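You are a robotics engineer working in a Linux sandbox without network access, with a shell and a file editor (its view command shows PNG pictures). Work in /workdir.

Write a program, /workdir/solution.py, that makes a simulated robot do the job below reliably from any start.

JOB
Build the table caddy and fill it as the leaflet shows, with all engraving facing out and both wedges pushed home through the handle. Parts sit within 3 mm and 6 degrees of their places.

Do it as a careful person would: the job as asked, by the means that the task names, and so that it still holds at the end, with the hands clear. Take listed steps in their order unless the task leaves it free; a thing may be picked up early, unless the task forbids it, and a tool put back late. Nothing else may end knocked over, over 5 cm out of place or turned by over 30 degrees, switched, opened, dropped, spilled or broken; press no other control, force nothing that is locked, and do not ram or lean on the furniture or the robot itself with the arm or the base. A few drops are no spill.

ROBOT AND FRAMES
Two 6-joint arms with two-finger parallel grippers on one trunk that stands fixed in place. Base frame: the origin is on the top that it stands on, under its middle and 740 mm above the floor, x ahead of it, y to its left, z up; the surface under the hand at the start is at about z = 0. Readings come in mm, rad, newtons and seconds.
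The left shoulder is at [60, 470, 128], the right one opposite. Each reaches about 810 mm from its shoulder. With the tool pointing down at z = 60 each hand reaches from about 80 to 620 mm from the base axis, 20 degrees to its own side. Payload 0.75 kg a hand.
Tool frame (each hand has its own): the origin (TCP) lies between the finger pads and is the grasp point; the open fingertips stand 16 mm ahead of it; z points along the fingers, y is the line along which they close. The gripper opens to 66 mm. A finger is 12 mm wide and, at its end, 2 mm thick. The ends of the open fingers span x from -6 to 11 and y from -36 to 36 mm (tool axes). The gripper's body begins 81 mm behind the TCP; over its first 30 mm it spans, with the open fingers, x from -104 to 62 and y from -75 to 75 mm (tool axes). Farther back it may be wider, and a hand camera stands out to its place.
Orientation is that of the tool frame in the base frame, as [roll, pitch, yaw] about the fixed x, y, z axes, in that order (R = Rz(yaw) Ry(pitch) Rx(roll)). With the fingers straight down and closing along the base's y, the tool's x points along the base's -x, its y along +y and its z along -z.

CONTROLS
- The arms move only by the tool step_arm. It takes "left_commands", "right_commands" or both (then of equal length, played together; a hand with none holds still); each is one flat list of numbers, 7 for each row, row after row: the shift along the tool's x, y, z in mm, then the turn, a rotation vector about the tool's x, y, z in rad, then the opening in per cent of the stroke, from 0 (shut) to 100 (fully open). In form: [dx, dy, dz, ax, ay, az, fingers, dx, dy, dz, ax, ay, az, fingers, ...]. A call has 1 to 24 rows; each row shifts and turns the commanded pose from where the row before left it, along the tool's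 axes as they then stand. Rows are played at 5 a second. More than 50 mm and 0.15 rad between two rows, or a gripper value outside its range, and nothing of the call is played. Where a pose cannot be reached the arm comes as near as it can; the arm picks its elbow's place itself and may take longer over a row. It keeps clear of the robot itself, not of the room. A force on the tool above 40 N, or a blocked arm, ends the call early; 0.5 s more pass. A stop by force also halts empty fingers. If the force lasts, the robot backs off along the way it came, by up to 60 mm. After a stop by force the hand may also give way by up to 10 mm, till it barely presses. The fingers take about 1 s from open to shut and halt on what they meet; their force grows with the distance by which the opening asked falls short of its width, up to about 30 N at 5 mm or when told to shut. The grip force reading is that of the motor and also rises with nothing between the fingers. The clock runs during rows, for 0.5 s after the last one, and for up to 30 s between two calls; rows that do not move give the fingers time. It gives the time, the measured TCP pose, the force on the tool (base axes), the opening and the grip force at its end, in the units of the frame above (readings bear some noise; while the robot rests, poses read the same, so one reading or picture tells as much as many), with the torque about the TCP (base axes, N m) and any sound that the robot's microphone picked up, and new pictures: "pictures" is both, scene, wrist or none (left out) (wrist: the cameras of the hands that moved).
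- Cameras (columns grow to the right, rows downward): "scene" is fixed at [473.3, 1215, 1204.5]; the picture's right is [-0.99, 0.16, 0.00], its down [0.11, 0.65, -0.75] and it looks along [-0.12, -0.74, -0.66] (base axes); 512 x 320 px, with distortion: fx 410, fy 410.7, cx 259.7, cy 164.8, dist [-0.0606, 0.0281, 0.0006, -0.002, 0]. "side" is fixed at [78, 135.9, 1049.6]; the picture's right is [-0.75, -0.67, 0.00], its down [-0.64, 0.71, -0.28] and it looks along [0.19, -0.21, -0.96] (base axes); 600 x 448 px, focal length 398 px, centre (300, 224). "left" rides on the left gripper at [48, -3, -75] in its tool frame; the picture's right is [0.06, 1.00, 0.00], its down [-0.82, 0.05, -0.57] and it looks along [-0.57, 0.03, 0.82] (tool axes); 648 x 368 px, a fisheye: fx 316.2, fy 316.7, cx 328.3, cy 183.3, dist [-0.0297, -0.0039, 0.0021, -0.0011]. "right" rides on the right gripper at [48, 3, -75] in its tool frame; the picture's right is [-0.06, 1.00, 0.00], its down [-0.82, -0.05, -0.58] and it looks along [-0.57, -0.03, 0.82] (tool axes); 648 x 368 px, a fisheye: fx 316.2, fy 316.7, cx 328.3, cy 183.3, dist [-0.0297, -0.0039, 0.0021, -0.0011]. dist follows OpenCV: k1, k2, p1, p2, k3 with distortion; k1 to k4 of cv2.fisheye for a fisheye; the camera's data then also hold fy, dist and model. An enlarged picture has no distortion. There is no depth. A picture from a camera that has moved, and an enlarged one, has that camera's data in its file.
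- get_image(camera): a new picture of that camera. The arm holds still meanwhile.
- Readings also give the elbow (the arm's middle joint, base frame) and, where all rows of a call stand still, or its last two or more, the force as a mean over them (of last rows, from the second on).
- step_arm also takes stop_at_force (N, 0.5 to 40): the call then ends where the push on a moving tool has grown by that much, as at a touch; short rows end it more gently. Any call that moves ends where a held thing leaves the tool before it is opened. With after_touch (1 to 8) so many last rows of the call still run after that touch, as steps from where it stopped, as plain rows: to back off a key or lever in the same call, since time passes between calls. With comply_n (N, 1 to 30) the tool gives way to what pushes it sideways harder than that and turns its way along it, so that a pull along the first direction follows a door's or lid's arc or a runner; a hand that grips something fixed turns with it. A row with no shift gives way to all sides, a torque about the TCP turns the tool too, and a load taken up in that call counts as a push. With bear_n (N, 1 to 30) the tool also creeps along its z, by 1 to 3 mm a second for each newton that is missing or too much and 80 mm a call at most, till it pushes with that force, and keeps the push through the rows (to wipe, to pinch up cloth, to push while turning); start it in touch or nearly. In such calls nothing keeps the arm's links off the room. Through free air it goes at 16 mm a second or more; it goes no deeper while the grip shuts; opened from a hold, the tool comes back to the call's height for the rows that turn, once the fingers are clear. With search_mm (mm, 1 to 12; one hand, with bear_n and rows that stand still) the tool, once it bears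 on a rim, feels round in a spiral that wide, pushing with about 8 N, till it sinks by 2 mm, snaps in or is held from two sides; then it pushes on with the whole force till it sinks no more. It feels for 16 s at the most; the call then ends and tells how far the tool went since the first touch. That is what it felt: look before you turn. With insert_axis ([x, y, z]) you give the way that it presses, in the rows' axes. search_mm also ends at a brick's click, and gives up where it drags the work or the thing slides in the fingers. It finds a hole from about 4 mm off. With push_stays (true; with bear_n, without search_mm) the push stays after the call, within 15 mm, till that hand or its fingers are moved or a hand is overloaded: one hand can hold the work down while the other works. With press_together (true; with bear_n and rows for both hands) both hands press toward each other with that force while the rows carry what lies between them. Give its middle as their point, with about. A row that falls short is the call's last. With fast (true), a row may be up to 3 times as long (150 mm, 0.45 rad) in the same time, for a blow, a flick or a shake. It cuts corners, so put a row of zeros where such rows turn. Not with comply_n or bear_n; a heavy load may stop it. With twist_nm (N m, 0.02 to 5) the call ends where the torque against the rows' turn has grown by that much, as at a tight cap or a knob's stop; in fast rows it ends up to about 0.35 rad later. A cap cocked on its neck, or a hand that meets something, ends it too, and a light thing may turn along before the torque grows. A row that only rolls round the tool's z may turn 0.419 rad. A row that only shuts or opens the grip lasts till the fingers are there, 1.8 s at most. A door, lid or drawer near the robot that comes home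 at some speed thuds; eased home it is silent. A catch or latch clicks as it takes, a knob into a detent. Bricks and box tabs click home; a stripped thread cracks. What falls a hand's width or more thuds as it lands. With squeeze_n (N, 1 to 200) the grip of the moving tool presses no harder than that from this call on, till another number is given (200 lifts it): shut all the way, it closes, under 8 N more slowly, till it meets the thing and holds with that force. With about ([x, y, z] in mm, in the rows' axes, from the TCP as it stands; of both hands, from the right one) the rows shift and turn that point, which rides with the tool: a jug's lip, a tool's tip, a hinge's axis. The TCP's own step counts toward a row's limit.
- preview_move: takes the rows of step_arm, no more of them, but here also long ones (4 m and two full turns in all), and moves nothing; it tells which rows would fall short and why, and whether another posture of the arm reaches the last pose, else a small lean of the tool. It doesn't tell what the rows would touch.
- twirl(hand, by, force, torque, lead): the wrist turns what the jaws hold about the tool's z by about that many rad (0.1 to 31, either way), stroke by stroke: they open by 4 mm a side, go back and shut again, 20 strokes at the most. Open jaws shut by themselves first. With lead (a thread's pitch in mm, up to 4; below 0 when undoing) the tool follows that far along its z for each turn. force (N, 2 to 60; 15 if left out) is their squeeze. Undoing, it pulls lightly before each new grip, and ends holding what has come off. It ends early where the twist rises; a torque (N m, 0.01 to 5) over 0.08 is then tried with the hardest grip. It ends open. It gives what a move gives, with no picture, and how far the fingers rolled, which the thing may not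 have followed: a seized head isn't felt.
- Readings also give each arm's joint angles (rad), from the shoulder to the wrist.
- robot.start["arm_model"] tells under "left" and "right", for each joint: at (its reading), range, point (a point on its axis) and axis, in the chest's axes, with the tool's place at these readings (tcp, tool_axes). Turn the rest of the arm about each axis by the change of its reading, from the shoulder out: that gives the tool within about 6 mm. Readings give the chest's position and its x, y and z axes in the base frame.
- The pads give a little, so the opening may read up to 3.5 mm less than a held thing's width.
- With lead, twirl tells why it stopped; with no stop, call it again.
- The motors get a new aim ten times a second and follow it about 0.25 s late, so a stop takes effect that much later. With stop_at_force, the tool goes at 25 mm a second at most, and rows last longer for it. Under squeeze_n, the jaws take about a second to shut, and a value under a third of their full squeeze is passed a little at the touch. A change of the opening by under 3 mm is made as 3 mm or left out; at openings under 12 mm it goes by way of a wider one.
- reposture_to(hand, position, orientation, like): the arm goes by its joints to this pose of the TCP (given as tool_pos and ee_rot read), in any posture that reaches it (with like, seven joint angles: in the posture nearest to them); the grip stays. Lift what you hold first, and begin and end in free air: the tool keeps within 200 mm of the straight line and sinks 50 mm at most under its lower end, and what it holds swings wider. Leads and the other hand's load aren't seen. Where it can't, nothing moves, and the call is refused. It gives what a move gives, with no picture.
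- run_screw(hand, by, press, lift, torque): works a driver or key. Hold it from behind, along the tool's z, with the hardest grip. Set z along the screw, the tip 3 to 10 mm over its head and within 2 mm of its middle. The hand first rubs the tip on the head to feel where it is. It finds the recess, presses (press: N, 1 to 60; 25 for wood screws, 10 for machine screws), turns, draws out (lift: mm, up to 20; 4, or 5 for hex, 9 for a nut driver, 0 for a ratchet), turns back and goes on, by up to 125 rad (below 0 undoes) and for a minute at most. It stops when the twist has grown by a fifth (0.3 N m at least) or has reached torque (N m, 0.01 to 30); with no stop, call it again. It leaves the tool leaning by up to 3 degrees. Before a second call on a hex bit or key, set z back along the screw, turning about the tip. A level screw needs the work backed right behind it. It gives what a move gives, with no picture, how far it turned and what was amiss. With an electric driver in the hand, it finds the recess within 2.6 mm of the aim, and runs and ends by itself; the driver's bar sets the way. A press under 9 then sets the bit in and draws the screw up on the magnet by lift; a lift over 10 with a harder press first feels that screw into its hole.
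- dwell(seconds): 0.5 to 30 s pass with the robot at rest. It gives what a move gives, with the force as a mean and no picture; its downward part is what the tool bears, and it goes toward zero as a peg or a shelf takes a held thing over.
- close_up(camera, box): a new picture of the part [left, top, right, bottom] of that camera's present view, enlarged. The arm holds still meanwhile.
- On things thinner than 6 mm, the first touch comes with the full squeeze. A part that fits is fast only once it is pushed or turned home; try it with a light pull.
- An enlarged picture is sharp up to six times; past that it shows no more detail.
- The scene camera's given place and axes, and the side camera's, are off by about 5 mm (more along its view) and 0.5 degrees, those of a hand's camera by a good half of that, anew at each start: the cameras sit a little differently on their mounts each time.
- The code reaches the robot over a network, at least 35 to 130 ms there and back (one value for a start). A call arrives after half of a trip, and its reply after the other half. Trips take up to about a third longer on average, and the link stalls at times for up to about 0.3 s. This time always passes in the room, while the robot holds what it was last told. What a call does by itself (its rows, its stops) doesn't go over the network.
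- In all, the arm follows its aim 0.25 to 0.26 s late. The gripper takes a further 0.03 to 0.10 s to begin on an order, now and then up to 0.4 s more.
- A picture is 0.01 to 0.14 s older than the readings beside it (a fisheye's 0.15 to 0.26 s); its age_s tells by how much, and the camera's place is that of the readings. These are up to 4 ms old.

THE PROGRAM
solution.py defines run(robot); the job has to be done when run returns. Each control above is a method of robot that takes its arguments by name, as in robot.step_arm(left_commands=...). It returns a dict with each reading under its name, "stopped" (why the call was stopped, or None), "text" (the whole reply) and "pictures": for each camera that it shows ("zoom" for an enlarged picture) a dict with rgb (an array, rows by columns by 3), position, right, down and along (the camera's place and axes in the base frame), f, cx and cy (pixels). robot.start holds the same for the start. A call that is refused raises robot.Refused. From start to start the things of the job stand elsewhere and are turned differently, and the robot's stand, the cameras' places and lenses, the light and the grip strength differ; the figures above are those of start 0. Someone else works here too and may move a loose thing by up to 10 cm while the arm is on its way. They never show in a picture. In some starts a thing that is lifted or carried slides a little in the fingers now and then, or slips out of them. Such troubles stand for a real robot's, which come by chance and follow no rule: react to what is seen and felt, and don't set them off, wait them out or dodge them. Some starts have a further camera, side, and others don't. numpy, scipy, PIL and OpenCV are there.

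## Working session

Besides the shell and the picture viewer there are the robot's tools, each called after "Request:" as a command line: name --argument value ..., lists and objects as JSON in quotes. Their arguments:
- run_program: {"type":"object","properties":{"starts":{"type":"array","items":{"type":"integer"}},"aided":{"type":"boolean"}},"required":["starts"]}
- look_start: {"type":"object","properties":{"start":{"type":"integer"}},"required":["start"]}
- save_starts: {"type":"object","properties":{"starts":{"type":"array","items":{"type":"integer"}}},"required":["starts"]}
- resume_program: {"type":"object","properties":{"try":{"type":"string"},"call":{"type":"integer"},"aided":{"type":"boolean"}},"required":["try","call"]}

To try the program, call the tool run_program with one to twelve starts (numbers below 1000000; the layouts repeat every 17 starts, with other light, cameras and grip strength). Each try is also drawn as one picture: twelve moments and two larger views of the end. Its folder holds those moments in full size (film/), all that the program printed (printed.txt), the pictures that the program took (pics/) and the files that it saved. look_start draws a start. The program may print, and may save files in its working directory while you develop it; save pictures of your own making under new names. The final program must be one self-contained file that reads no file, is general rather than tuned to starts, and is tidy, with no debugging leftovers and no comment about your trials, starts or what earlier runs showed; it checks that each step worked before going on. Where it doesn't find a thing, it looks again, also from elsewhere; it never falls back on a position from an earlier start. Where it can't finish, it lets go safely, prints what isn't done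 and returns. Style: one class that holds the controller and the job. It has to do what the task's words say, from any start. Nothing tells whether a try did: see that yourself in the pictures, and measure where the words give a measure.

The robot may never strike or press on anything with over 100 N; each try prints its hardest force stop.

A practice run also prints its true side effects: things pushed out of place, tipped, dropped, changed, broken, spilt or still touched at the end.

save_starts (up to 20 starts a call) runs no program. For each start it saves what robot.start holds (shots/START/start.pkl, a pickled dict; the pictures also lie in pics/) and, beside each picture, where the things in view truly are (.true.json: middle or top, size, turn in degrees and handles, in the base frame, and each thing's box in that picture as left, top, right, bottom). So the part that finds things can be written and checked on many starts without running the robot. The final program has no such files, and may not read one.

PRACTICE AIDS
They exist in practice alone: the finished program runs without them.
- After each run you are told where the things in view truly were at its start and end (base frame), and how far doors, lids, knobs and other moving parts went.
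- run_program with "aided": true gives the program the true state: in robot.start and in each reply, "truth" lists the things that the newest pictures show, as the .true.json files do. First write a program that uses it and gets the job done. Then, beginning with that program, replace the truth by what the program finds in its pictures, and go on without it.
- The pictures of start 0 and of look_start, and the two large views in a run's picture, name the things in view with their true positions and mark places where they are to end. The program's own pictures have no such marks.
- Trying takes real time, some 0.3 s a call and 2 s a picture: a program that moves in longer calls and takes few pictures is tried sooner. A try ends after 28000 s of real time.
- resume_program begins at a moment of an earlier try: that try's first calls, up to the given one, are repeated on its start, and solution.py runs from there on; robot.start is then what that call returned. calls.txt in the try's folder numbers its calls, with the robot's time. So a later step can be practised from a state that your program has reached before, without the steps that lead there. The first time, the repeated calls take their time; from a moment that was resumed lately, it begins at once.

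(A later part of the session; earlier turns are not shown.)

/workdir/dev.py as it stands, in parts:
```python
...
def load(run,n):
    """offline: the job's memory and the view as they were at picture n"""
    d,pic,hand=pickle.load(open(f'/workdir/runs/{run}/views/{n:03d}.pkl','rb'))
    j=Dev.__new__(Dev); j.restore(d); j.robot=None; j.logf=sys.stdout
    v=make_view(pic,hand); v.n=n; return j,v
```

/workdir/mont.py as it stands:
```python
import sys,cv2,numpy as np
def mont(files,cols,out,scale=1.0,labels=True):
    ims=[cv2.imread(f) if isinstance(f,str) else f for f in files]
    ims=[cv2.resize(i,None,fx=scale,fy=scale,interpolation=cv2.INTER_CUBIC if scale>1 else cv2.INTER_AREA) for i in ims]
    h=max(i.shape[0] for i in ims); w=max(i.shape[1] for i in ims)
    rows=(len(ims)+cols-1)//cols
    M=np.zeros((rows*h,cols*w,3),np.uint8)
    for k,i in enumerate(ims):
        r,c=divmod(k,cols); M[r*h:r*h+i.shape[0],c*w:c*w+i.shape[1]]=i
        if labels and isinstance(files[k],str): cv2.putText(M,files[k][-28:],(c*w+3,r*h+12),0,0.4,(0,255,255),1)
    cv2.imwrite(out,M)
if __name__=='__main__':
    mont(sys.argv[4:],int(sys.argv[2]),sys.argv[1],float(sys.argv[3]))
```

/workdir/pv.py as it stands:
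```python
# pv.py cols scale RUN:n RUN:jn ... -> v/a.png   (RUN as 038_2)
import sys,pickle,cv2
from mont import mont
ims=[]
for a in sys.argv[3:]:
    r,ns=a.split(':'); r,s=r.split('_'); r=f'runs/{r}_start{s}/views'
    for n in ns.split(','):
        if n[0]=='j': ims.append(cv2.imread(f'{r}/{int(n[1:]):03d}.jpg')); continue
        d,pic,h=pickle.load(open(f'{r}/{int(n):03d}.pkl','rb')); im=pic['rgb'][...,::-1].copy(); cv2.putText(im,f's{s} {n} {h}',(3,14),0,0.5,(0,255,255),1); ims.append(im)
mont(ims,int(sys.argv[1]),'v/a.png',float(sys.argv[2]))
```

```bash
cd /workdir && python3 pv.py 4 0.7 061_118:j184,j186,187,j191,j210,211,j214,j215; python3 - <<'EOF'
from aid import *
import glob
for c in (604,606,688,717):
    d=pickle.load(open(f'runs/061_start118/mark_trouble{c}.pkl','rb')); r=d['reply']; print(c,r['left_opening'],r['left_gripper_force'],r['left_wrist_force'],d['opening'])
EOF
```

```text
604 21.9 28.8 [-2.8, 2.5, -0.5] {'left': 15.6, 'right': 66.0}
606 21.9 29.2 [-1.9, 1.6, -1.6] {'left': 15.6, 'right': 66.0}
688 22.1 29.0 [7.5, -9.7, -7.3] {'left': 15.6, 'right': 66.0}
717 22.1 28.7 [-5.2, 2.1, -2.8] {'left': 15.6, 'right': 66.0}
```

View /workdir/v/a.png

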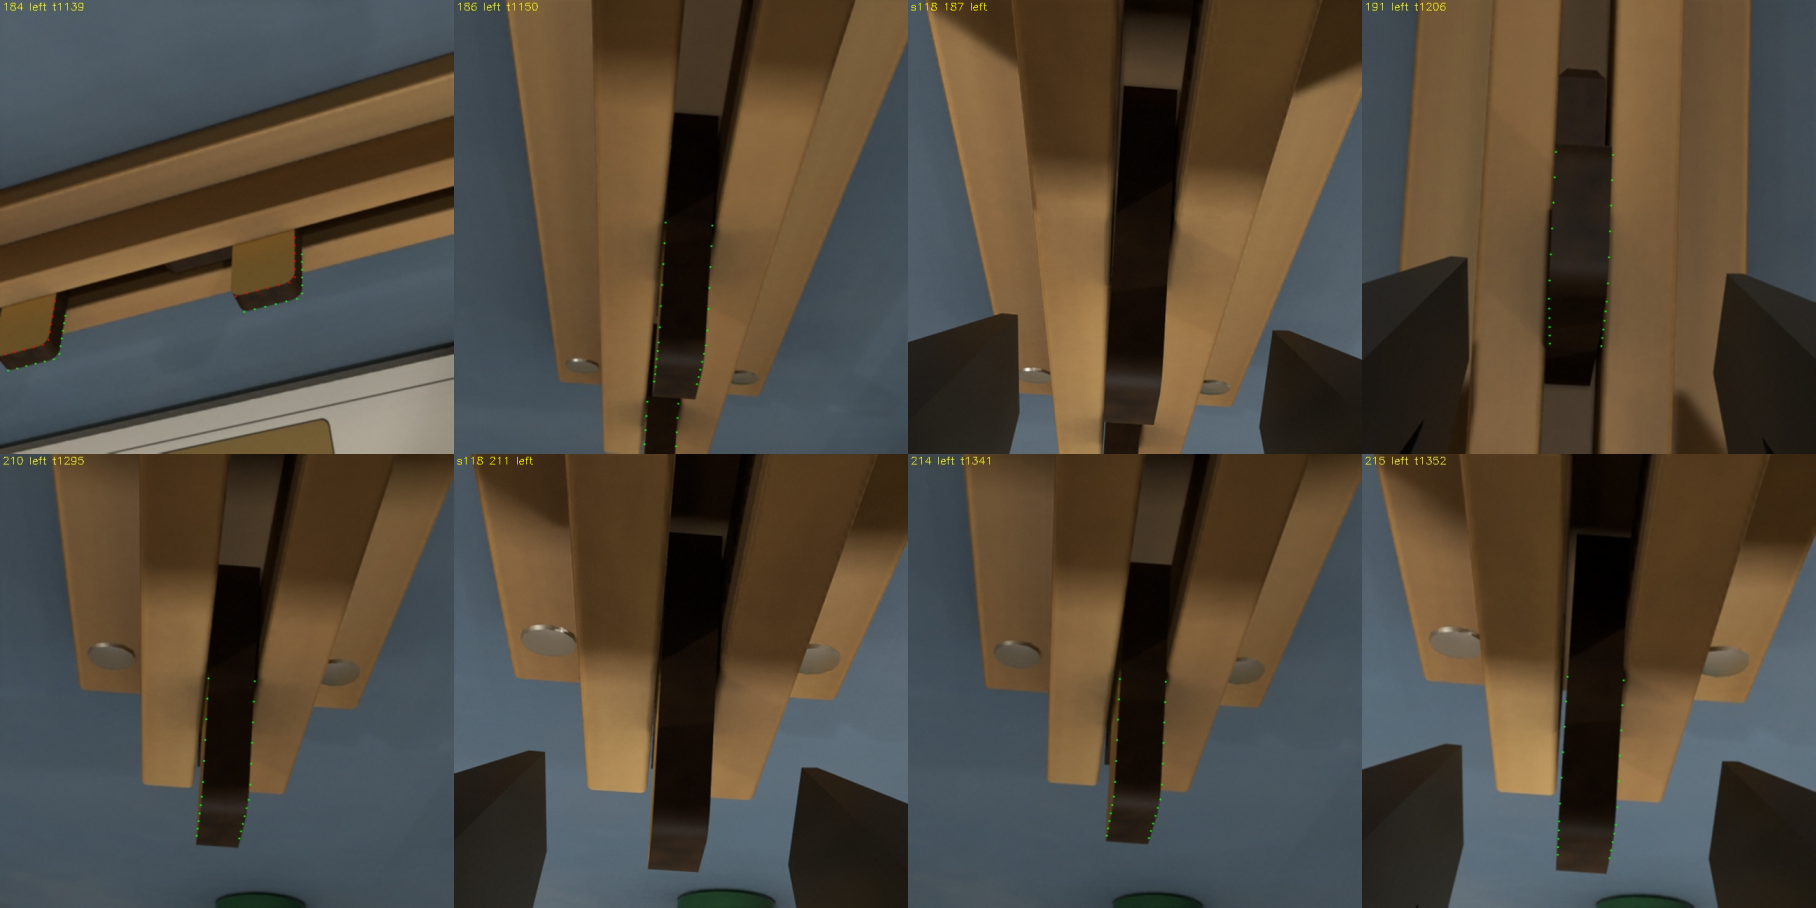

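```bash
cd /workdir && wc -l src/*.py && cat src/f_handling.py
```

```text
   247 src/a_geometry.py
   301 src/b2_models.py
   114 src/b_shapes.py
   187 src/c_pictures.py
   268 src/d_estimate.py
   280 src/e_motion.py
   391 src/f_handling.py
   284 src/g_finding.py
   221 src/h_job.py
     3 src/z_run.py
  2296 total
    # ------------------------------------------------------------ handling

    def near(self, name):
        """A thing, and the flat parts around it whose edges help to place it."""
        middle = self.where(name)[:3, 3]
        return [name] + [other for other, thing in self.things.items() if thing.shape and thing.shape.flat
                         and np.linalg.norm(self.where(other)[:3, 3] - middle) < 200]

    def choose_grasp(self, hand, name, choices, here, goal, ignore=()):
        """The grasp, and the twin turn of the thing at its goal, that leave the most room at both ends.

        Either end may be None. Grasps like those that have just failed cost more. Gives the room less the cost,
        the grasp and the twin.
        """
        how, scene, known = HANDLING[name], self.obstacles(hand, [name, *ignore], False), {}

        def room(T, grasp, leaving):
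            key = (leaving, grasp.brush, *T.round(1).ravel())
            if key not in known:
                rise = 25 + how.gates[0].level if leaving else 38
                opening = min(grasp.width + 10, grasp.opening) if leaving else grasp.opening
                known[key] = 12
                for width, way in [(opening, shift(z=rise * share) @ T) for share in (0, 1, 0.5)] + [
                        (opening if leaving else STROKE, T @ shift(z=-grasp.clear - 25))]:
                    if known[key] > 2:
                        found = self.room_at(hand, way, empty_gripper(width), scene)
                        known[key] = min(known[key], found + grasp.brush + leaving * how.give)
                q = arm_joints(hand, shift(z=rise) @ T)
                known[key] -= 0.1 * q[5] ** 2 + 30 * max(0.6 - q[2], 0)
            return known[key]

        best = (-np.inf, None, None)
        for grasp in sorted(choices, key=lambda grasp: grasp.cost):
            if 12 - grasp.cost <= best[0]:
                break
            first = 12 if here is None else room(here @ grasp.pose, grasp, False)
            cost = grasp.cost + 2 * sum(here is not None and span(T, here @ grasp.pose) < 45 for T in self.snags)
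            for twin in how.twins if first > 2 else ():
                last = 12 if goal is None else room(goal @ inv(twin) @ grasp.pose, grasp, True)
                score = 0.9 * min(first, last) + 0.1 * max(first, last) - cost if last > 2 else -np.inf
                if score > best[0]:
                    best = (score, grasp, twin)
        return best

    def approach(self, hand, name, grasp):
        """Comes to a thing along the fingers, looking on the way."""
        self.grasp[hand], tolerance = grasp, min(0.15 * (grasp.opening - grasp.width), 1.5)

        def look():
            self.unsettle(name, 0.1)
            self.look(hand, self.near(name), self.outline(name), True)
            if name in self.missing:
                raise RuntimeError(f"the {name} isn't where it was")

        def hover():
            goal = self.where(name) @ grasp.pose
            return goal @ shift(z=-grasp.clear), -16 * goal[:3, 2], [(0, 0, TIP)]

        self.snags.append(self.where(name) @ grasp.pose)
        self.travel(hand, self.snags[-1] @ shift(z=-grasp.clear - 25), 3)
        look()
        self.grip(hand, grasp.opening)
        for _ in range(3):
            self.settle(hand, *hover(), tolerance)
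            look()
            if self.miss(hand, *hover()) < 1.5 * tolerance:
                break
        self.slide(hand, self.where(name) @ grasp.pose @ shift(z=grasp.press), 8, 1)

    def close_on(self, hand, name, grasp):
        self.approach(hand, name, grasp)
        self.grip(hand, 0, squeeze_n=grasp.squeeze)
        if not self.holds(hand):
            self.let_go(hand)
            raise RuntimeError(f"the fingers missed the {name}")
        self.snags.clear()

    def holds(self, hand):
        grasp = self.grasp[hand]
        return -4 < self.reply[hand + "_opening"] - grasp.width < 2.5 + span(grasp.pose, grasp.held) / 10

    def let_go(self, hand):
        """Opens the fingers and draws them back."""
        grasp = self.grasp[hand]
        self.grip(hand, min(grasp.opening, grasp.width + 10))
        self.adrift.add(hand)
        self.play(hand, [self.aim[hand] @ shift(z=-share * (grasp.clear + 28)) for share in np.arange(1, 7) / 6])
        self.open_wide(hand)

    def seize(self, hand, name, grasp, twin):
        """Shuts the fingers on a thing, which goes along with them from then on."""
        self.close_on(hand, name, grasp)
        self.source = self.where(name) @ twin
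        off = gap(self.where(name) @ grasp.pose, self.where(hand)) * [1, 0, 1, 0, 1, 0]
        self.put(name, inv(grasp.held @ screw(off)) @ twin, np.zeros(6), hand)
        self.loosen(name, spread(0.3, 0.4, 0.3, 0.7, 0.3, 0.7), self.where(hand) @ shift(z=TIP - 5))
        self.unsettle(name, 0.5)

    def pick(self, hand, name, grasp, twin):
        """Lifts a thing out of its rest."""
        self.park(OTHER[hand])
        self.seize(hand, name, grasp, twin)
        self.slide(hand, shift(z=38) @ self.where(hand), 8)

    def meeting(self, name, choices):
        """One of some grasps, and a pose in the air for a held thing at which the other hand can take it so."""
        giver = self.things[name].parent
        taker, found, flat = OTHER[giver], [], SHAPES[name].flat
        body, held, scene = self.body(giver), self.relative(giver, name), self.obstacles(giver, other_arm=False)
        turns = Rotation.from_quat(self.random.normal(size=(4000 if flat else 20000, 4))).as_matrix()
        turns = turns if flat else turns[turns[:, 2, 2] > 0.7]
        for R, grasp in zip(turns, itertools.cycle(choices)):
            T = pose(R, self.random.uniform((220, -120, 220), (400, 120, 340))) @ shift(*-SHAPES[name].middle)
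            joints = [self.reach(hand, T @ tool) for hand, tool in (
                (giver, held), (taker, grasp.pose), (taker, grasp.pose @ shift(z=-grasp.clear - 35)))]
            if all(q is not None for q in joints):
                ease = min(np.min(joints - JOINT_LOW), np.min(JOINT_HIGH - joints), 0.5)
                found.append((grasp.cost / 20 - ease, len(found), grasp, T, joints))
        for _, _, grasp, T, joints in sorted(found):
            arm = gather(links(giver, joints[0]))
            both_arms = Record(planes=np.vstack([scene.planes, arm.planes]), points=scene.points)
            if self.clearance(giver, joints[0], body, scene) > 35 and all(
                    self.clearance(taker, q, empty_gripper(STROKE), both_arms) > 35 for q in joints[1:]):
                return grasp, T
        raise RuntimeError(f"the hands can't pass the {name}")

    def hand_over(self, name, choices, goal=None):
        """Passes a held thing to the other hand, which takes it in one of some grasps."""
        giver = self.things[name].parent
        taker, (grasp, T) = OTHER[giver], self.meeting(name, passable(choices, [self.grasp[giver]]))
        twin = np.eye(4) if goal is None else self.choose_grasp(taker, name, [grasp], None, goal)[2]
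        self.lift_clear(giver)
        self.travel(giver, self.tool_for(name, T), 3)
        self.unsettle(name)
        self.look(giver, [name], self.outline(name), True)
        way = T[:3, 3] - SHOULDER[taker] - 500 * Z
        along = T[:3, 2] * (T[:3, 2] @ way)
        sight = unit(along if SHAPES[name].flat else way - along)
        if self.watch(taker, self.outline(name), heading(sight), min(np.arccos(-sight[2]) / DEG, 75), 240, 0, [name]):
            view = self.snap(taker, self.outline(name))
            self.match(view, [name], True)
            if SHAPES[name].flat and np.subtract(*self.both_ways(view, name)) < -0.05:
                raise RuntimeError(f"the {name} is held the wrong way round")
        self.seize(taker, name, grasp, twin)
        self.unsettle(name, 0.5)
        self.let_go(giver)
        self.park(giver)

    def ways_out(self, name):
        """Shifts along the table that leave a thing more room, without running it into others. The best are first."""
        planes, points, ways = gather(self.scene([name])).planes, self.outline(name) + 3 * Z, []
        points = points[self.random.choice(len(points), 120)]
        for bearing in range(0, 360, 5):
            moves = np.arange(0, 124, 4)[:, None] * turn("z", bearing)[:3, 0]
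            rooms = distances(planes, (moves[:, None] + points).reshape(-1, 3)).reshape(len(moves), -1)
            ends, sunk = points.mean(0) + moves, np.mean(rooms < 0, axis=1)
            gains = (np.minimum(rooms.min(1), 40) + np.minimum(distances(planes, ends + 100 * Z), 110) / 2
                     - 150 * np.cumsum(np.maximum(sunk - sunk[0], 0)) - np.linalg.norm(moves, axis=1) / 8
                     - np.abs(ends[:, :2] - np.clip(ends[:, :2], (130, -520), (520, 330))).sum(1))
            ways += [(gain, move) for gain, move in zip(gains[8::4], moves[8::4]) if gain > gains[0] - 15]
        return [move for _, move in sorted(ways, key=lambda way: -way[0])[:80]]

    def drag(self, name):
        """Presses the fingertips on a fallen thing, and draws it to where it has more room."""
        here, scenes = self.where(name), {hand: self.obstacles(hand, [name], False) for hand in HANDS}

        def free(hand, press, moves):
            return all(self.room_at(hand, shift(*move) @ here @ press.pose, empty_gripper(press.opening),
                                    scenes[hand]) > 2.5 for move in moves)

        ways = [(press, (here @ press.pose)[:3, 2]) for press in presses(SHAPES[name], here, self.random)]
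        choices = [(hand, press) for press, way in ways for hand in HANDS
                   if way[2] < -0.5 and free(hand, press, np.outer([0, -35], way))]
        for move, (hand, press) in itertools.product(self.ways_out(name), choices[:60]):
            if free(hand, press, np.outer([1, 0.5, 0.75, 0.25], move)):
                self.park(OTHER[hand])
                self.approach(hand, name, press)
                self.suppose(name, shift(*move) @ self.where(name))
                shares = np.maximum(np.linspace(-0.2, 1, 22), 0)
                self.play(hand, [shift(*move * share) @ self.aim[hand] for share in shares], 1, bear_n=4)
                self.let_go(hand)
                return True
        return False

    def make_room(self, name):
        """Clears the condiments that stand around a fallen thing, or else drags it. Failing that, doubts its place."""
        here = self.where(name)
        others = [other for other in self.in_the_way([(here, SHAPES[name].solids)], 60)
                  if other != name and self.where(other)[2, 2] > 0.9]
        for other in others:
            self.put_aside(other)
        if not (others or self.drag(name)):
            self.doubted = [apply(here, SHAPES[name].middle)]
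            self.forget(name, here)

    def rescue(self, name, goal):
        """Takes a fallen thing as best it can, and passes it on till it is held as its goal asks."""
        how, here = HANDLING[name], self.where(name)

        def option(hand, choices, cost):
            pinches = [grasp for grasp in choices if grasp.width == THICK] * 8
            skewed = [askew(grasp, self.random.uniform(-0.8, 0.8, 3) * [1, 0, 0.5]) for grasp in pinches]
            score, grasp, _ = self.choose_grasp(hand, name, [*choices, *skewed, *map(bolder, choices)], here, None)
            return score - cost, hand, grasp

        _, best, _ = self.choose_grasp(how.hand, name, how.grasps, None, goal)
        finals = [grasp for grasp in how.grasps if best and grasp.cost == best.cost
                  and self.choose_grasp(how.hand, name, [grasp], None, goal)[1]]
        helps = passable(how.rescues, finals)
        middles = [grasp for grasp in helps if not grasp.press]
        _, hand, grasp = max(option(OTHER[how.hand], helps, 0), option(how.hand, passable(how.rescues, middles), 3))
        if grasp:
            self.pick(hand, name, grasp, np.eye(4))
            if hand == how.hand:
                self.hand_over(name, middles)
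            return self.hand_over(name, finals, goal)
        _, hand, grasp = max(option(hand, how.rescues, 0) for hand in HANDS)
        if grasp:
            self.pick(hand, name, grasp, np.eye(4))
        else:
            self.make_room(name)
        raise RuntimeError(f"the {name} has no room for a good grasp")

    def tool_for(self, name, T):
        """The tool pose that puts a held thing at T."""
        return T @ inv(self.relative(name, self.things[name].parent))

    def seat(self, name):
        """Where a part belongs, going by the part that guides it in."""
        host = HANDLING[name].host
        return self.where(host) @ inv(ON_BASE[host]) @ ON_BASE[name]

    def offset(self, name, T):
        """How far a thing's feet lie from where they would with the thing at T."""
        return apply(self.where(name), HANDLING[name].feet) - apply(T, HANDLING[name].feet)

    def focus(self, name):
        return np.vstack([apply(self.where("base"), corners(-106, 106, -66, 66, 0, WALL)), self.outline(name)])

    def observe(self, hand, name, rough=False):
        """Looks at a part and the caddy together. Tells whether the picture shows both."""
        for loose in (name, "base"):
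            self.unsettle(loose, 0.05)
        if self.things[name].parent == OTHER[hand]:
            self.look(OTHER[hand], self.near("base") + [name], self.focus(name), rough)
        seen = self.look(hand, self.near("base") + [name], self.focus(name), rough)
        return name in seen and len(seen) > 1

    def inspect(self, hand, name):
        """Looks at a part and the caddy from the views that suit it."""
        seen = False
        for bearing, tilt in HANDLING[name].views:
            points = np.vstack([apply(T, HANDLING[name].feet) for T in (self.where(name), self.seat(name))])
            points = np.vstack([points + step for step in corners(-15, 15, -15, 15, 10, 25)])
            if self.watch(hand, points, bearing, tilt, 320, ignore=[name, "base"]):
                seen |= self.observe(hand, name, not seen)
        return seen

    def enter(self, name, seat, gate, side, aside, look):
        """Gets a held thing into an opening, with the corner on one side leading.

        A tab has next to no play along its slot. So the plate is tilted till one corner leads, that corner is
        dipped in, and the plate is slid to the slot's end, where it drops.
        """
        hand, how = self.things[name].parent, HANDLING[name]
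        low = gate.corner * [side, 1, 1]
        lean = shift(-side * gate.inset) @ shift(*low) @ turn("z", -side * gate.tilt) @ shift(*-low)
        onward, up, across = (seat(0)[:3, :3] @ axis for axis in (side * X, how.back, Z))

        def advanced(T, depth):
            if up[2] < 0.9:
                return shift(*-depth * up) @ T
            return self.dipped(hand, T, apply(self.relative(name, hand), low), depth)

        def hover():
            entry = self.tool_for(name, shift(*0.3 * aside) @ seat(gate.level - 1) @ lean)
            above = advanced(entry, -4)
            foot, points = (apply(self.relative(name, hand), p) for p in (low, how.feet))
            return above, 18 * unit(apply(above, foot) - apply(entry, foot)) + 7 * aside, points

        def lead(axis):
            return (apply(self.where(name), low) - apply(seat(gate.level), low)) @ axis

        def dip(depth):
            self.play(hand, [advanced(self.aim[hand], depth * share) for share in (0.4, 0.7, 1)], 1)

        for _ in range(3):
            self.settle(hand, *hover(), 0.65, 6)
            look()
            if self.miss(hand, *hover()) < 0.85:
                break
        for _ in range(3):
            if lead(up) + gate.depth > 0.6:
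                dip(lead(up) + gate.depth)
        for _ in range(6):
            if gate.tilt and side and lead(up) > -gate.drop and lead(onward) < gate.play:
                step = 3 * onward - np.clip(0.7 * lead(across), -1.5, 1.5) * across
                self.play(hand, [shift(*step * share) @ self.aim[hand] for share in (0.5, 1)])
        if lead(up) > -gate.drop:
            dip(5)
        look(True)
        return lead(up) < -np.clip(gate.depth + 0.4, 1.8, 3)

    def short_of(self, name, T):
        """How much further in a thing has to go to be at T."""
        return (self.offset(name, T) @ T[:3, :3] @ HANDLING[name].back).max()

    def sink(self, name, seat, level, look):
        """Moves on a thing that has entered its opening, and tells whether it got to a level."""
        for push in (1, 3):
            free = self.ease(self.things[name].parent, self.tool_for(name, seat(level - push)))
            look(True)
            if not free or self.short_of(name, seat(level)) < (2.5 if level else 1.5):
                break
        off = self.offset(name, seat(level)) @ seat(level)[:3, :3]
        return self.short_of(name, seat(level)) < 4.5 and np.abs(np.cross(off, HANDLING[name].back)).max() < 7

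    def lower(self, name, place, gates, aside, look, stray=0.0):
        """Brings a held thing through its openings to its place, and tells whether it got there."""
        hand, back = self.things[name].parent, HANDLING[name].back

        def seat(level):
            return place() @ shift(*level * back)

        def passes(gate, side, end):
            off = shift(*np.cross(back, self.random.normal(size=3)) * stray)
            levels = [gate.level - 6] * (gate.level > end + 12) + [end]
            return (self.enter(name, lambda level: seat(level) @ off, gate, side, aside, look)
                    and all(self.sink(name, seat, level, look) for level in levels))

        inner = 1 if place()[:3, 0] @ (SHOULDER[hand] - place()[:3, 3]) > 0 else -1
        return all(any(passes(gate, inner * side, end) for side in gate.sides)
                   for gate, end in zip(gates, [below.level + 8 for below in gates[1:]] + [0]))

    def set_in(self, name, entered=False):
        """Puts a held part into the caddy. If it won't go, it is drawn out, seen afresh, and aimed a little off.

        A part that has entered already is set straight and moved on from there.
        """
        hand, how = self.things[name].parent, HANDLING[name]
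        aside = self.seat(name)[:3, :3] @ how.aside

        def look(touched=False):
            for loose in (name, "base") if touched else ():
                self.unsettle(loose, 0.35)
            self.observe(OTHER[hand], name, touched)

        def seat(level):
            return self.seat(name) @ shift(*level * how.back)

        def above():
            return self.tool_for(name, shift(*15 * aside * (how.gates[0].level < WALL)) @ seat(how.gates[0].level + 25))

        if not entered:
            self.travel(hand, above())
        for stray in (None,) * entered + (0, 0.4, 0.8):
            if not self.inspect(OTHER[hand], name):
                raise RuntimeError(f"the {name} isn't seen over the caddy")
            if (all(self.sink(name, seat, level, look) for level in (self.short_of(name, seat(0)), 0)) if stray is None
                    else self.lower(name, lambda: self.seat(name), how.gates, aside, look, stray)):
                return self.leave(name, "base")
            self.slide(hand, above(), 6)
            self.unsettle(name, 0.5)
            self.unsettle("base", 0.5)
        raise RuntimeError(f"the {name} doesn't go in")

    def leave(self, name, parent):
        """Lets go of a thing where it now rests."""
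        hand = self.things[name].parent
        self.put(name, self.relative(name, parent), np.zeros(6), parent)
        self.unsettle(name)
        self.let_go(hand)

    def set_down(self, name, T, parent=None):
        """Stands a held thing on the table or in a rack, at a pose in that frame."""
        hand = self.things[name].parent

        def place():
            return self.where(parent) @ T if parent else T

        for stray in (0, 1, 1.5):
            self.travel(hand, self.tool_for(name, shift(z=40) @ place()))
            self.unsettle(name, 0.5)
            self.look(hand, self.near(name), self.outline(name), True)
            if self.lower(name, place, [gate(16, sides=(0, 0))], np.zeros(3), lambda *_: None, stray):
                doubt = spread(2, 0.5, 0.6, 1.5, 0.3, 0.3) if parent else spread(2, 2, 0.3, 0.1, 0.1, 0)
                self.put(name, T, doubt, parent)
                return self.let_go(hand)
            self.slide(hand, shift(z=25) @ self.where(hand), 6)
        raise RuntimeError(f"the {name} can't be set down")
```

```bash
cd /workdir && cat src/h_job.py src/z_run.py
```

```text
    # ------------------------------------------------------------ the job

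    def loose_condiments(self):
        return [name for name in CONDIMENTS if self.things[name].parent is None]

    def in_the_way(self, parts, margin):
        """The loose condiments that stand near some (pose, solids) pairs."""
        planes = np.vstack([placed(*part) for part in parts])
        return [name for name in self.loose_condiments() if distances(planes, self.outline(name)).min() < margin]

    def free_spots(self, name):
        """Places on the table to stand a condiment, away from the work, the roomiest first."""
        spots = lattice(range(160, 560, 20), range(-560, -200, 20), [6])
        far = np.linalg.norm((spots - SHOULDER[HANDLING[name].hand])[:, :2], axis=1)
        room = np.minimum(distances(gather(self.scene([name])).planes, spots), 100)
        for T in (SITE, self.where("base")):
            room = np.minimum(room, np.linalg.norm(spots - T[:3, 3], axis=1) - 190)
        room -= np.abs(far - 380) / 12
        return [shift(*spot[:2]) for spot in spots[np.argsort(-room)[:40:8]]]

    def fetch(self, name, goals, depth=0):
        """Takes a thing in a grasp that suits one of some goals, after making room for that. Gives the goal, if any."""
        how = HANDLING[name]
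        for goal in goals:
            task = how.hand, name, how.grasps, self.where(name), goal
            score, grasp, twin = self.choose_grasp(*task)
            others = [other for other in self.loose_condiments() if other != name]
            if score < 5 and others and depth < 2:
                best, ideal, _ = self.choose_grasp(*task, others)
                if ideal and (best > max(score + 2, 0) or not grasp):
                    T = self.where(name) @ ideal.pose
                    ways = [T, shift(z=38) @ T, T @ shift(z=-ideal.clear - 25)]
                    for other in self.in_the_way([part for way in ways for part in gripper(way, STROKE)], 10):
                        if other != name:
                            self.put_aside(other, depth + 1)
                    score, grasp, twin = self.choose_grasp(*task)
            if grasp:
                self.pick(how.hand, name, grasp, twin)
                return goal
        return None

    def persist(self, name, step):
        """Finds a thing and does a step with it until that has worked, and clears up after each mishap."""
        trouble = None
        while self.tries[name] < 12:
            self.tries[name] += 1
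            try:
                if trouble:
                    self.recover()
                    if name in self.missing:
                        self.forget(name, self.where(name))
                self.locate(name)
                if step():
                    return
            except self.troubles as error:
                trouble = error
        raise RuntimeError(trouble or f"the {name} isn't in its place")

    def put_aside(self, name, depth=0):
        """Stands a condiment where it is out of the way."""
        def step():
            spots = self.free_spots(name)
            spot = self.fetch(name, spots, depth)
            if spot is None:
                self.rescue(name, spots[0])
            self.set_down(name, spots[0] if spot is None else spot)
            return self.check(name, 0)

        self.persist(name, step)

    def rack_plaque(self):
        """Stands the plaque in a slot that has come free, since it is in the way of the hand that takes the wedges."""
        def step():
            if self.fetch("plaque", [self.where("racks") @ SPARE_SLOT]) is None:
                self.rescue("plaque", self.where("racks") @ SPARE_SLOT)
            self.travel("left", self.tool_for("plaque", shift(z=60) @ self.seat("plaque") @ shift(y=WALL)))
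            self.inspect("right", "plaque")
            self.set_down("plaque", SPARE_SLOT, "racks")
            return True

        self.persist("plaque", step)

    def lose(self, name):
        """Takes a thing that has left the fingers to be in a rest that it was close over, or else to have fallen."""
        way = HANDLING[name].gates[0].level / 2 * HANDLING[name].back
        if span(self.relative(name, "base"), ON_BASE[name] @ shift(*way)) < np.linalg.norm(way) + 40:
            self.put(name, ON_BASE[name] @ shift(*way / 2), spread(*np.abs(way) * 0.7 + 1, 2, 2, 2), "base")
        elif span(self.where(name), shift(z=20) @ self.source) < 40:
            self.suppose(name, self.source)
        else:
            self.forget(name, self.where(name))

    def recover(self):
        """Frees both hands. What is still held goes back to a rest, and what has fallen has to be found again."""
        for hand in HANDS:
            for name in self.carried(hand):
                if not self.holds(hand):
                    self.lose(name)
        for hand in HANDS:
            if self.opening[hand] == 0 and not self.carried(hand):
                self.realign(hand)
                self.let_go(hand)
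            elif self.room(hand) < MARGIN / 2:
                self.realign(hand)
                self.slide(hand, self.where(hand) @ shift(z=-30), 6)
        for name in self.carried("left") + self.carried("right"):
            self.put_back(name)

    def put_back(self, name):
        """Stands a held thing on the table or in its rack, or else lays it down where there is room."""
        hand = self.things[name].parent
        self.park(OTHER[hand])
        self.lift_clear(hand)
        body, scene = self.body(hand), self.obstacles(hand)
        if name in CONDIMENTS:
            spots = [spot @ spin for spot in self.free_spots(name) for spin in HANDLING[name].twins]
            rooms = [min(self.room_at(hand, self.tool_for(name, shift(z=20) @ T), body, scene), 15) for T in spots]
            if max(rooms) > 10:
                return self.set_down(name, spots[np.argmax(rooms)])
        if name in IN_RACK and any(self.grasp[hand] is grasp for grasp in HANDLING[name].grasps):
            return self.set_down(name, SPARE_SLOT if name == "plaque" else IN_RACK[name], "racks")
        spots = lattice(range(150, 520, 40), range(-450, 250, 40), [body.points[:, 2].max() + 40])
        above = max((shift(*spot) @ turn("z", self.random.uniform(-180, 180)) @ DOWN for spot in spots),
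                    key=lambda T: self.room_at(hand, shift(z=-15) @ T, body, scene) - abs(T[1, 3]) / 100)
        self.travel(hand, above)
        self.ease(hand, shift(z=-42) @ above)
        self.forget(name, self.where(name))
        self.let_go(hand)

    def base_way(self):
        """Poses along which the base can slide and turn to its site, one way round or the other."""
        start, planes = self.where("base"), gather(self.scene(["base", *CONDIMENTS])).planes
        angle = (heading(SITE[:3, 0]) - heading(start[:3, 0]) + 90) % 180 - 90
        shares, ways = np.linspace(0, 1, 13), []
        for k in range(150):
            bulge, pace = self.random.normal(size=3) * [k / 3, k / 3, 0], np.exp(self.random.normal() * k / 150)
            total = angle - np.copysign(180, angle) * (k % 2) * (abs(angle) > 70)
            way = [shift(*s * (SITE - start)[:3, 3] + 4 * s * (1 - s) * bulge) @ start @ turn("z", total * s ** pace)
                   for s in shares]
            rubs = [max(12 - distances(planes, apply(T, BASE.points[::3])).min(), 0) for T in way]
            ways.append((sum(rubs) + k / 30, k, way))
        return min(ways)[2]

    def slide_base(self):
        """Slides the base to where both arms reach all of it, and tells whether it is there."""
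        if abs(gap(self.where("base"), SITE)[5]) > np.pi / 2:
            self.put("base", self.where("base") @ turn("z", 180), spread(0.5, 0.5, 0.3, 0.1, 0.1, 0.2))
        way, hand = self.base_way(), HANDLING["base"].hand
        scene = self.obstacles(hand, ["base", *CONDIMENTS], False)
        rooms = [min(self.room_at(hand, T @ grasp.pose @ shift(z=-back), empty_gripper(grasp.opening), scene)
                     for T in way for back in (8, 34)) for grasp in BASE_GRASPS]
        grasp = BASE_GRASPS[np.argmax(rooms)]
        swept = [part for T in way for part in [(T, BASE.solids), *gripper(T @ grasp.pose, STROKE)]]
        for name in self.in_the_way(swept + [(SITE, [WORK_SPACE])], 20):
            self.put_aside(name)
        if span(self.where("base"), SITE) < 18:
            return True
        if max(rooms) < 0:
            raise RuntimeError("no room to slide the base")
        self.park(OTHER[hand])
        self.close_on(hand, "base", grasp)
        hold = self.relative(hand, "base")
        self.slide(hand, shift(z=4) @ self.where(hand), 4)
        self.play(hand, [arm_frames(hand, self.trimmed(hand, shift(z=4) @ T @ hold))[-1] for T in way[1:]], 2)
        self.play(hand, [blend(self.aim[hand], shift(z=3) @ self.read[hand], 0.7)], 1)
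        T = self.where(hand) @ inv(hold)
        self.suppose("base", shift(*T[:2, 3], SITE[2, 3]) @ turn("z", heading(T[:3, 0])))
        self.let_go(hand)
        return False

    def at_home(self, name):
        """Looks at a part that has been let go, and tells whether it sits in its place."""
        seen = self.inspect(OTHER[HANDLING[name].hand], name)
        T, back = ON_BASE[name], HANDLING[name].back
        error = inv(T) @ self.relative(name, "base")
        feet = apply(error, HANDLING[name].feet) - HANDLING[name].feet
        up = Z if name in (*CONDIMENTS, "deck") else Y
        return (seen and (feet @ back).max() < (4 if name in CONDIMENTS else 1.8) and np.abs(feet).max() < 4.5
                and up @ error[:3, :3] @ up > np.cos(8 * DEG))

    def install(self, name):
        """Brings a part to its place in the caddy."""
        how = HANDLING[name]

        def step():
            entered = self.things[name].parent == "base" and span(self.relative(name, "base"), ON_BASE[name]) < 140
            if entered and self.at_home(name):
                return True
            self.locate("base")
            _, grasp, twin = self.choose_grasp(how.hand, name, how.grasps if entered else [], self.where(name), None)
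            if grasp:
                self.park(OTHER[how.hand])
                self.seize(how.hand, name, grasp, twin)
            elif self.fetch(name, [self.seat(name)]) is None:
                if name in CONDIMENTS:
                    self.put_aside(name)
                    return False
                self.rescue(name, self.seat(name))
            self.set_in(name, bool(grasp))
            return self.at_home(name)

        self.persist(name, step)

    def do_job(self):
        """Builds and fills the caddy in the leaflet's order."""
        left = list(ORDER)
        try:
            self.survey()
            self.persist("base", self.slide_base)
            while left:
                if left[0] == WEDGES[0]:
                    self.rack_plaque()
                self.install(left[0])
                del left[0]
        except self.troubles as trouble:
            print(f"Stopped, since {trouble}. Not in place: {', '.join(left)}.")
        for step in (self.recover, lambda: self.park("left"), lambda: self.park("right")):
            try:
                step()
            except self.troubles as trouble:
                print(f"The hands aren't clear, since {trouble}.")

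def run(robot):
    CaddyJob(robot).do_job()
```

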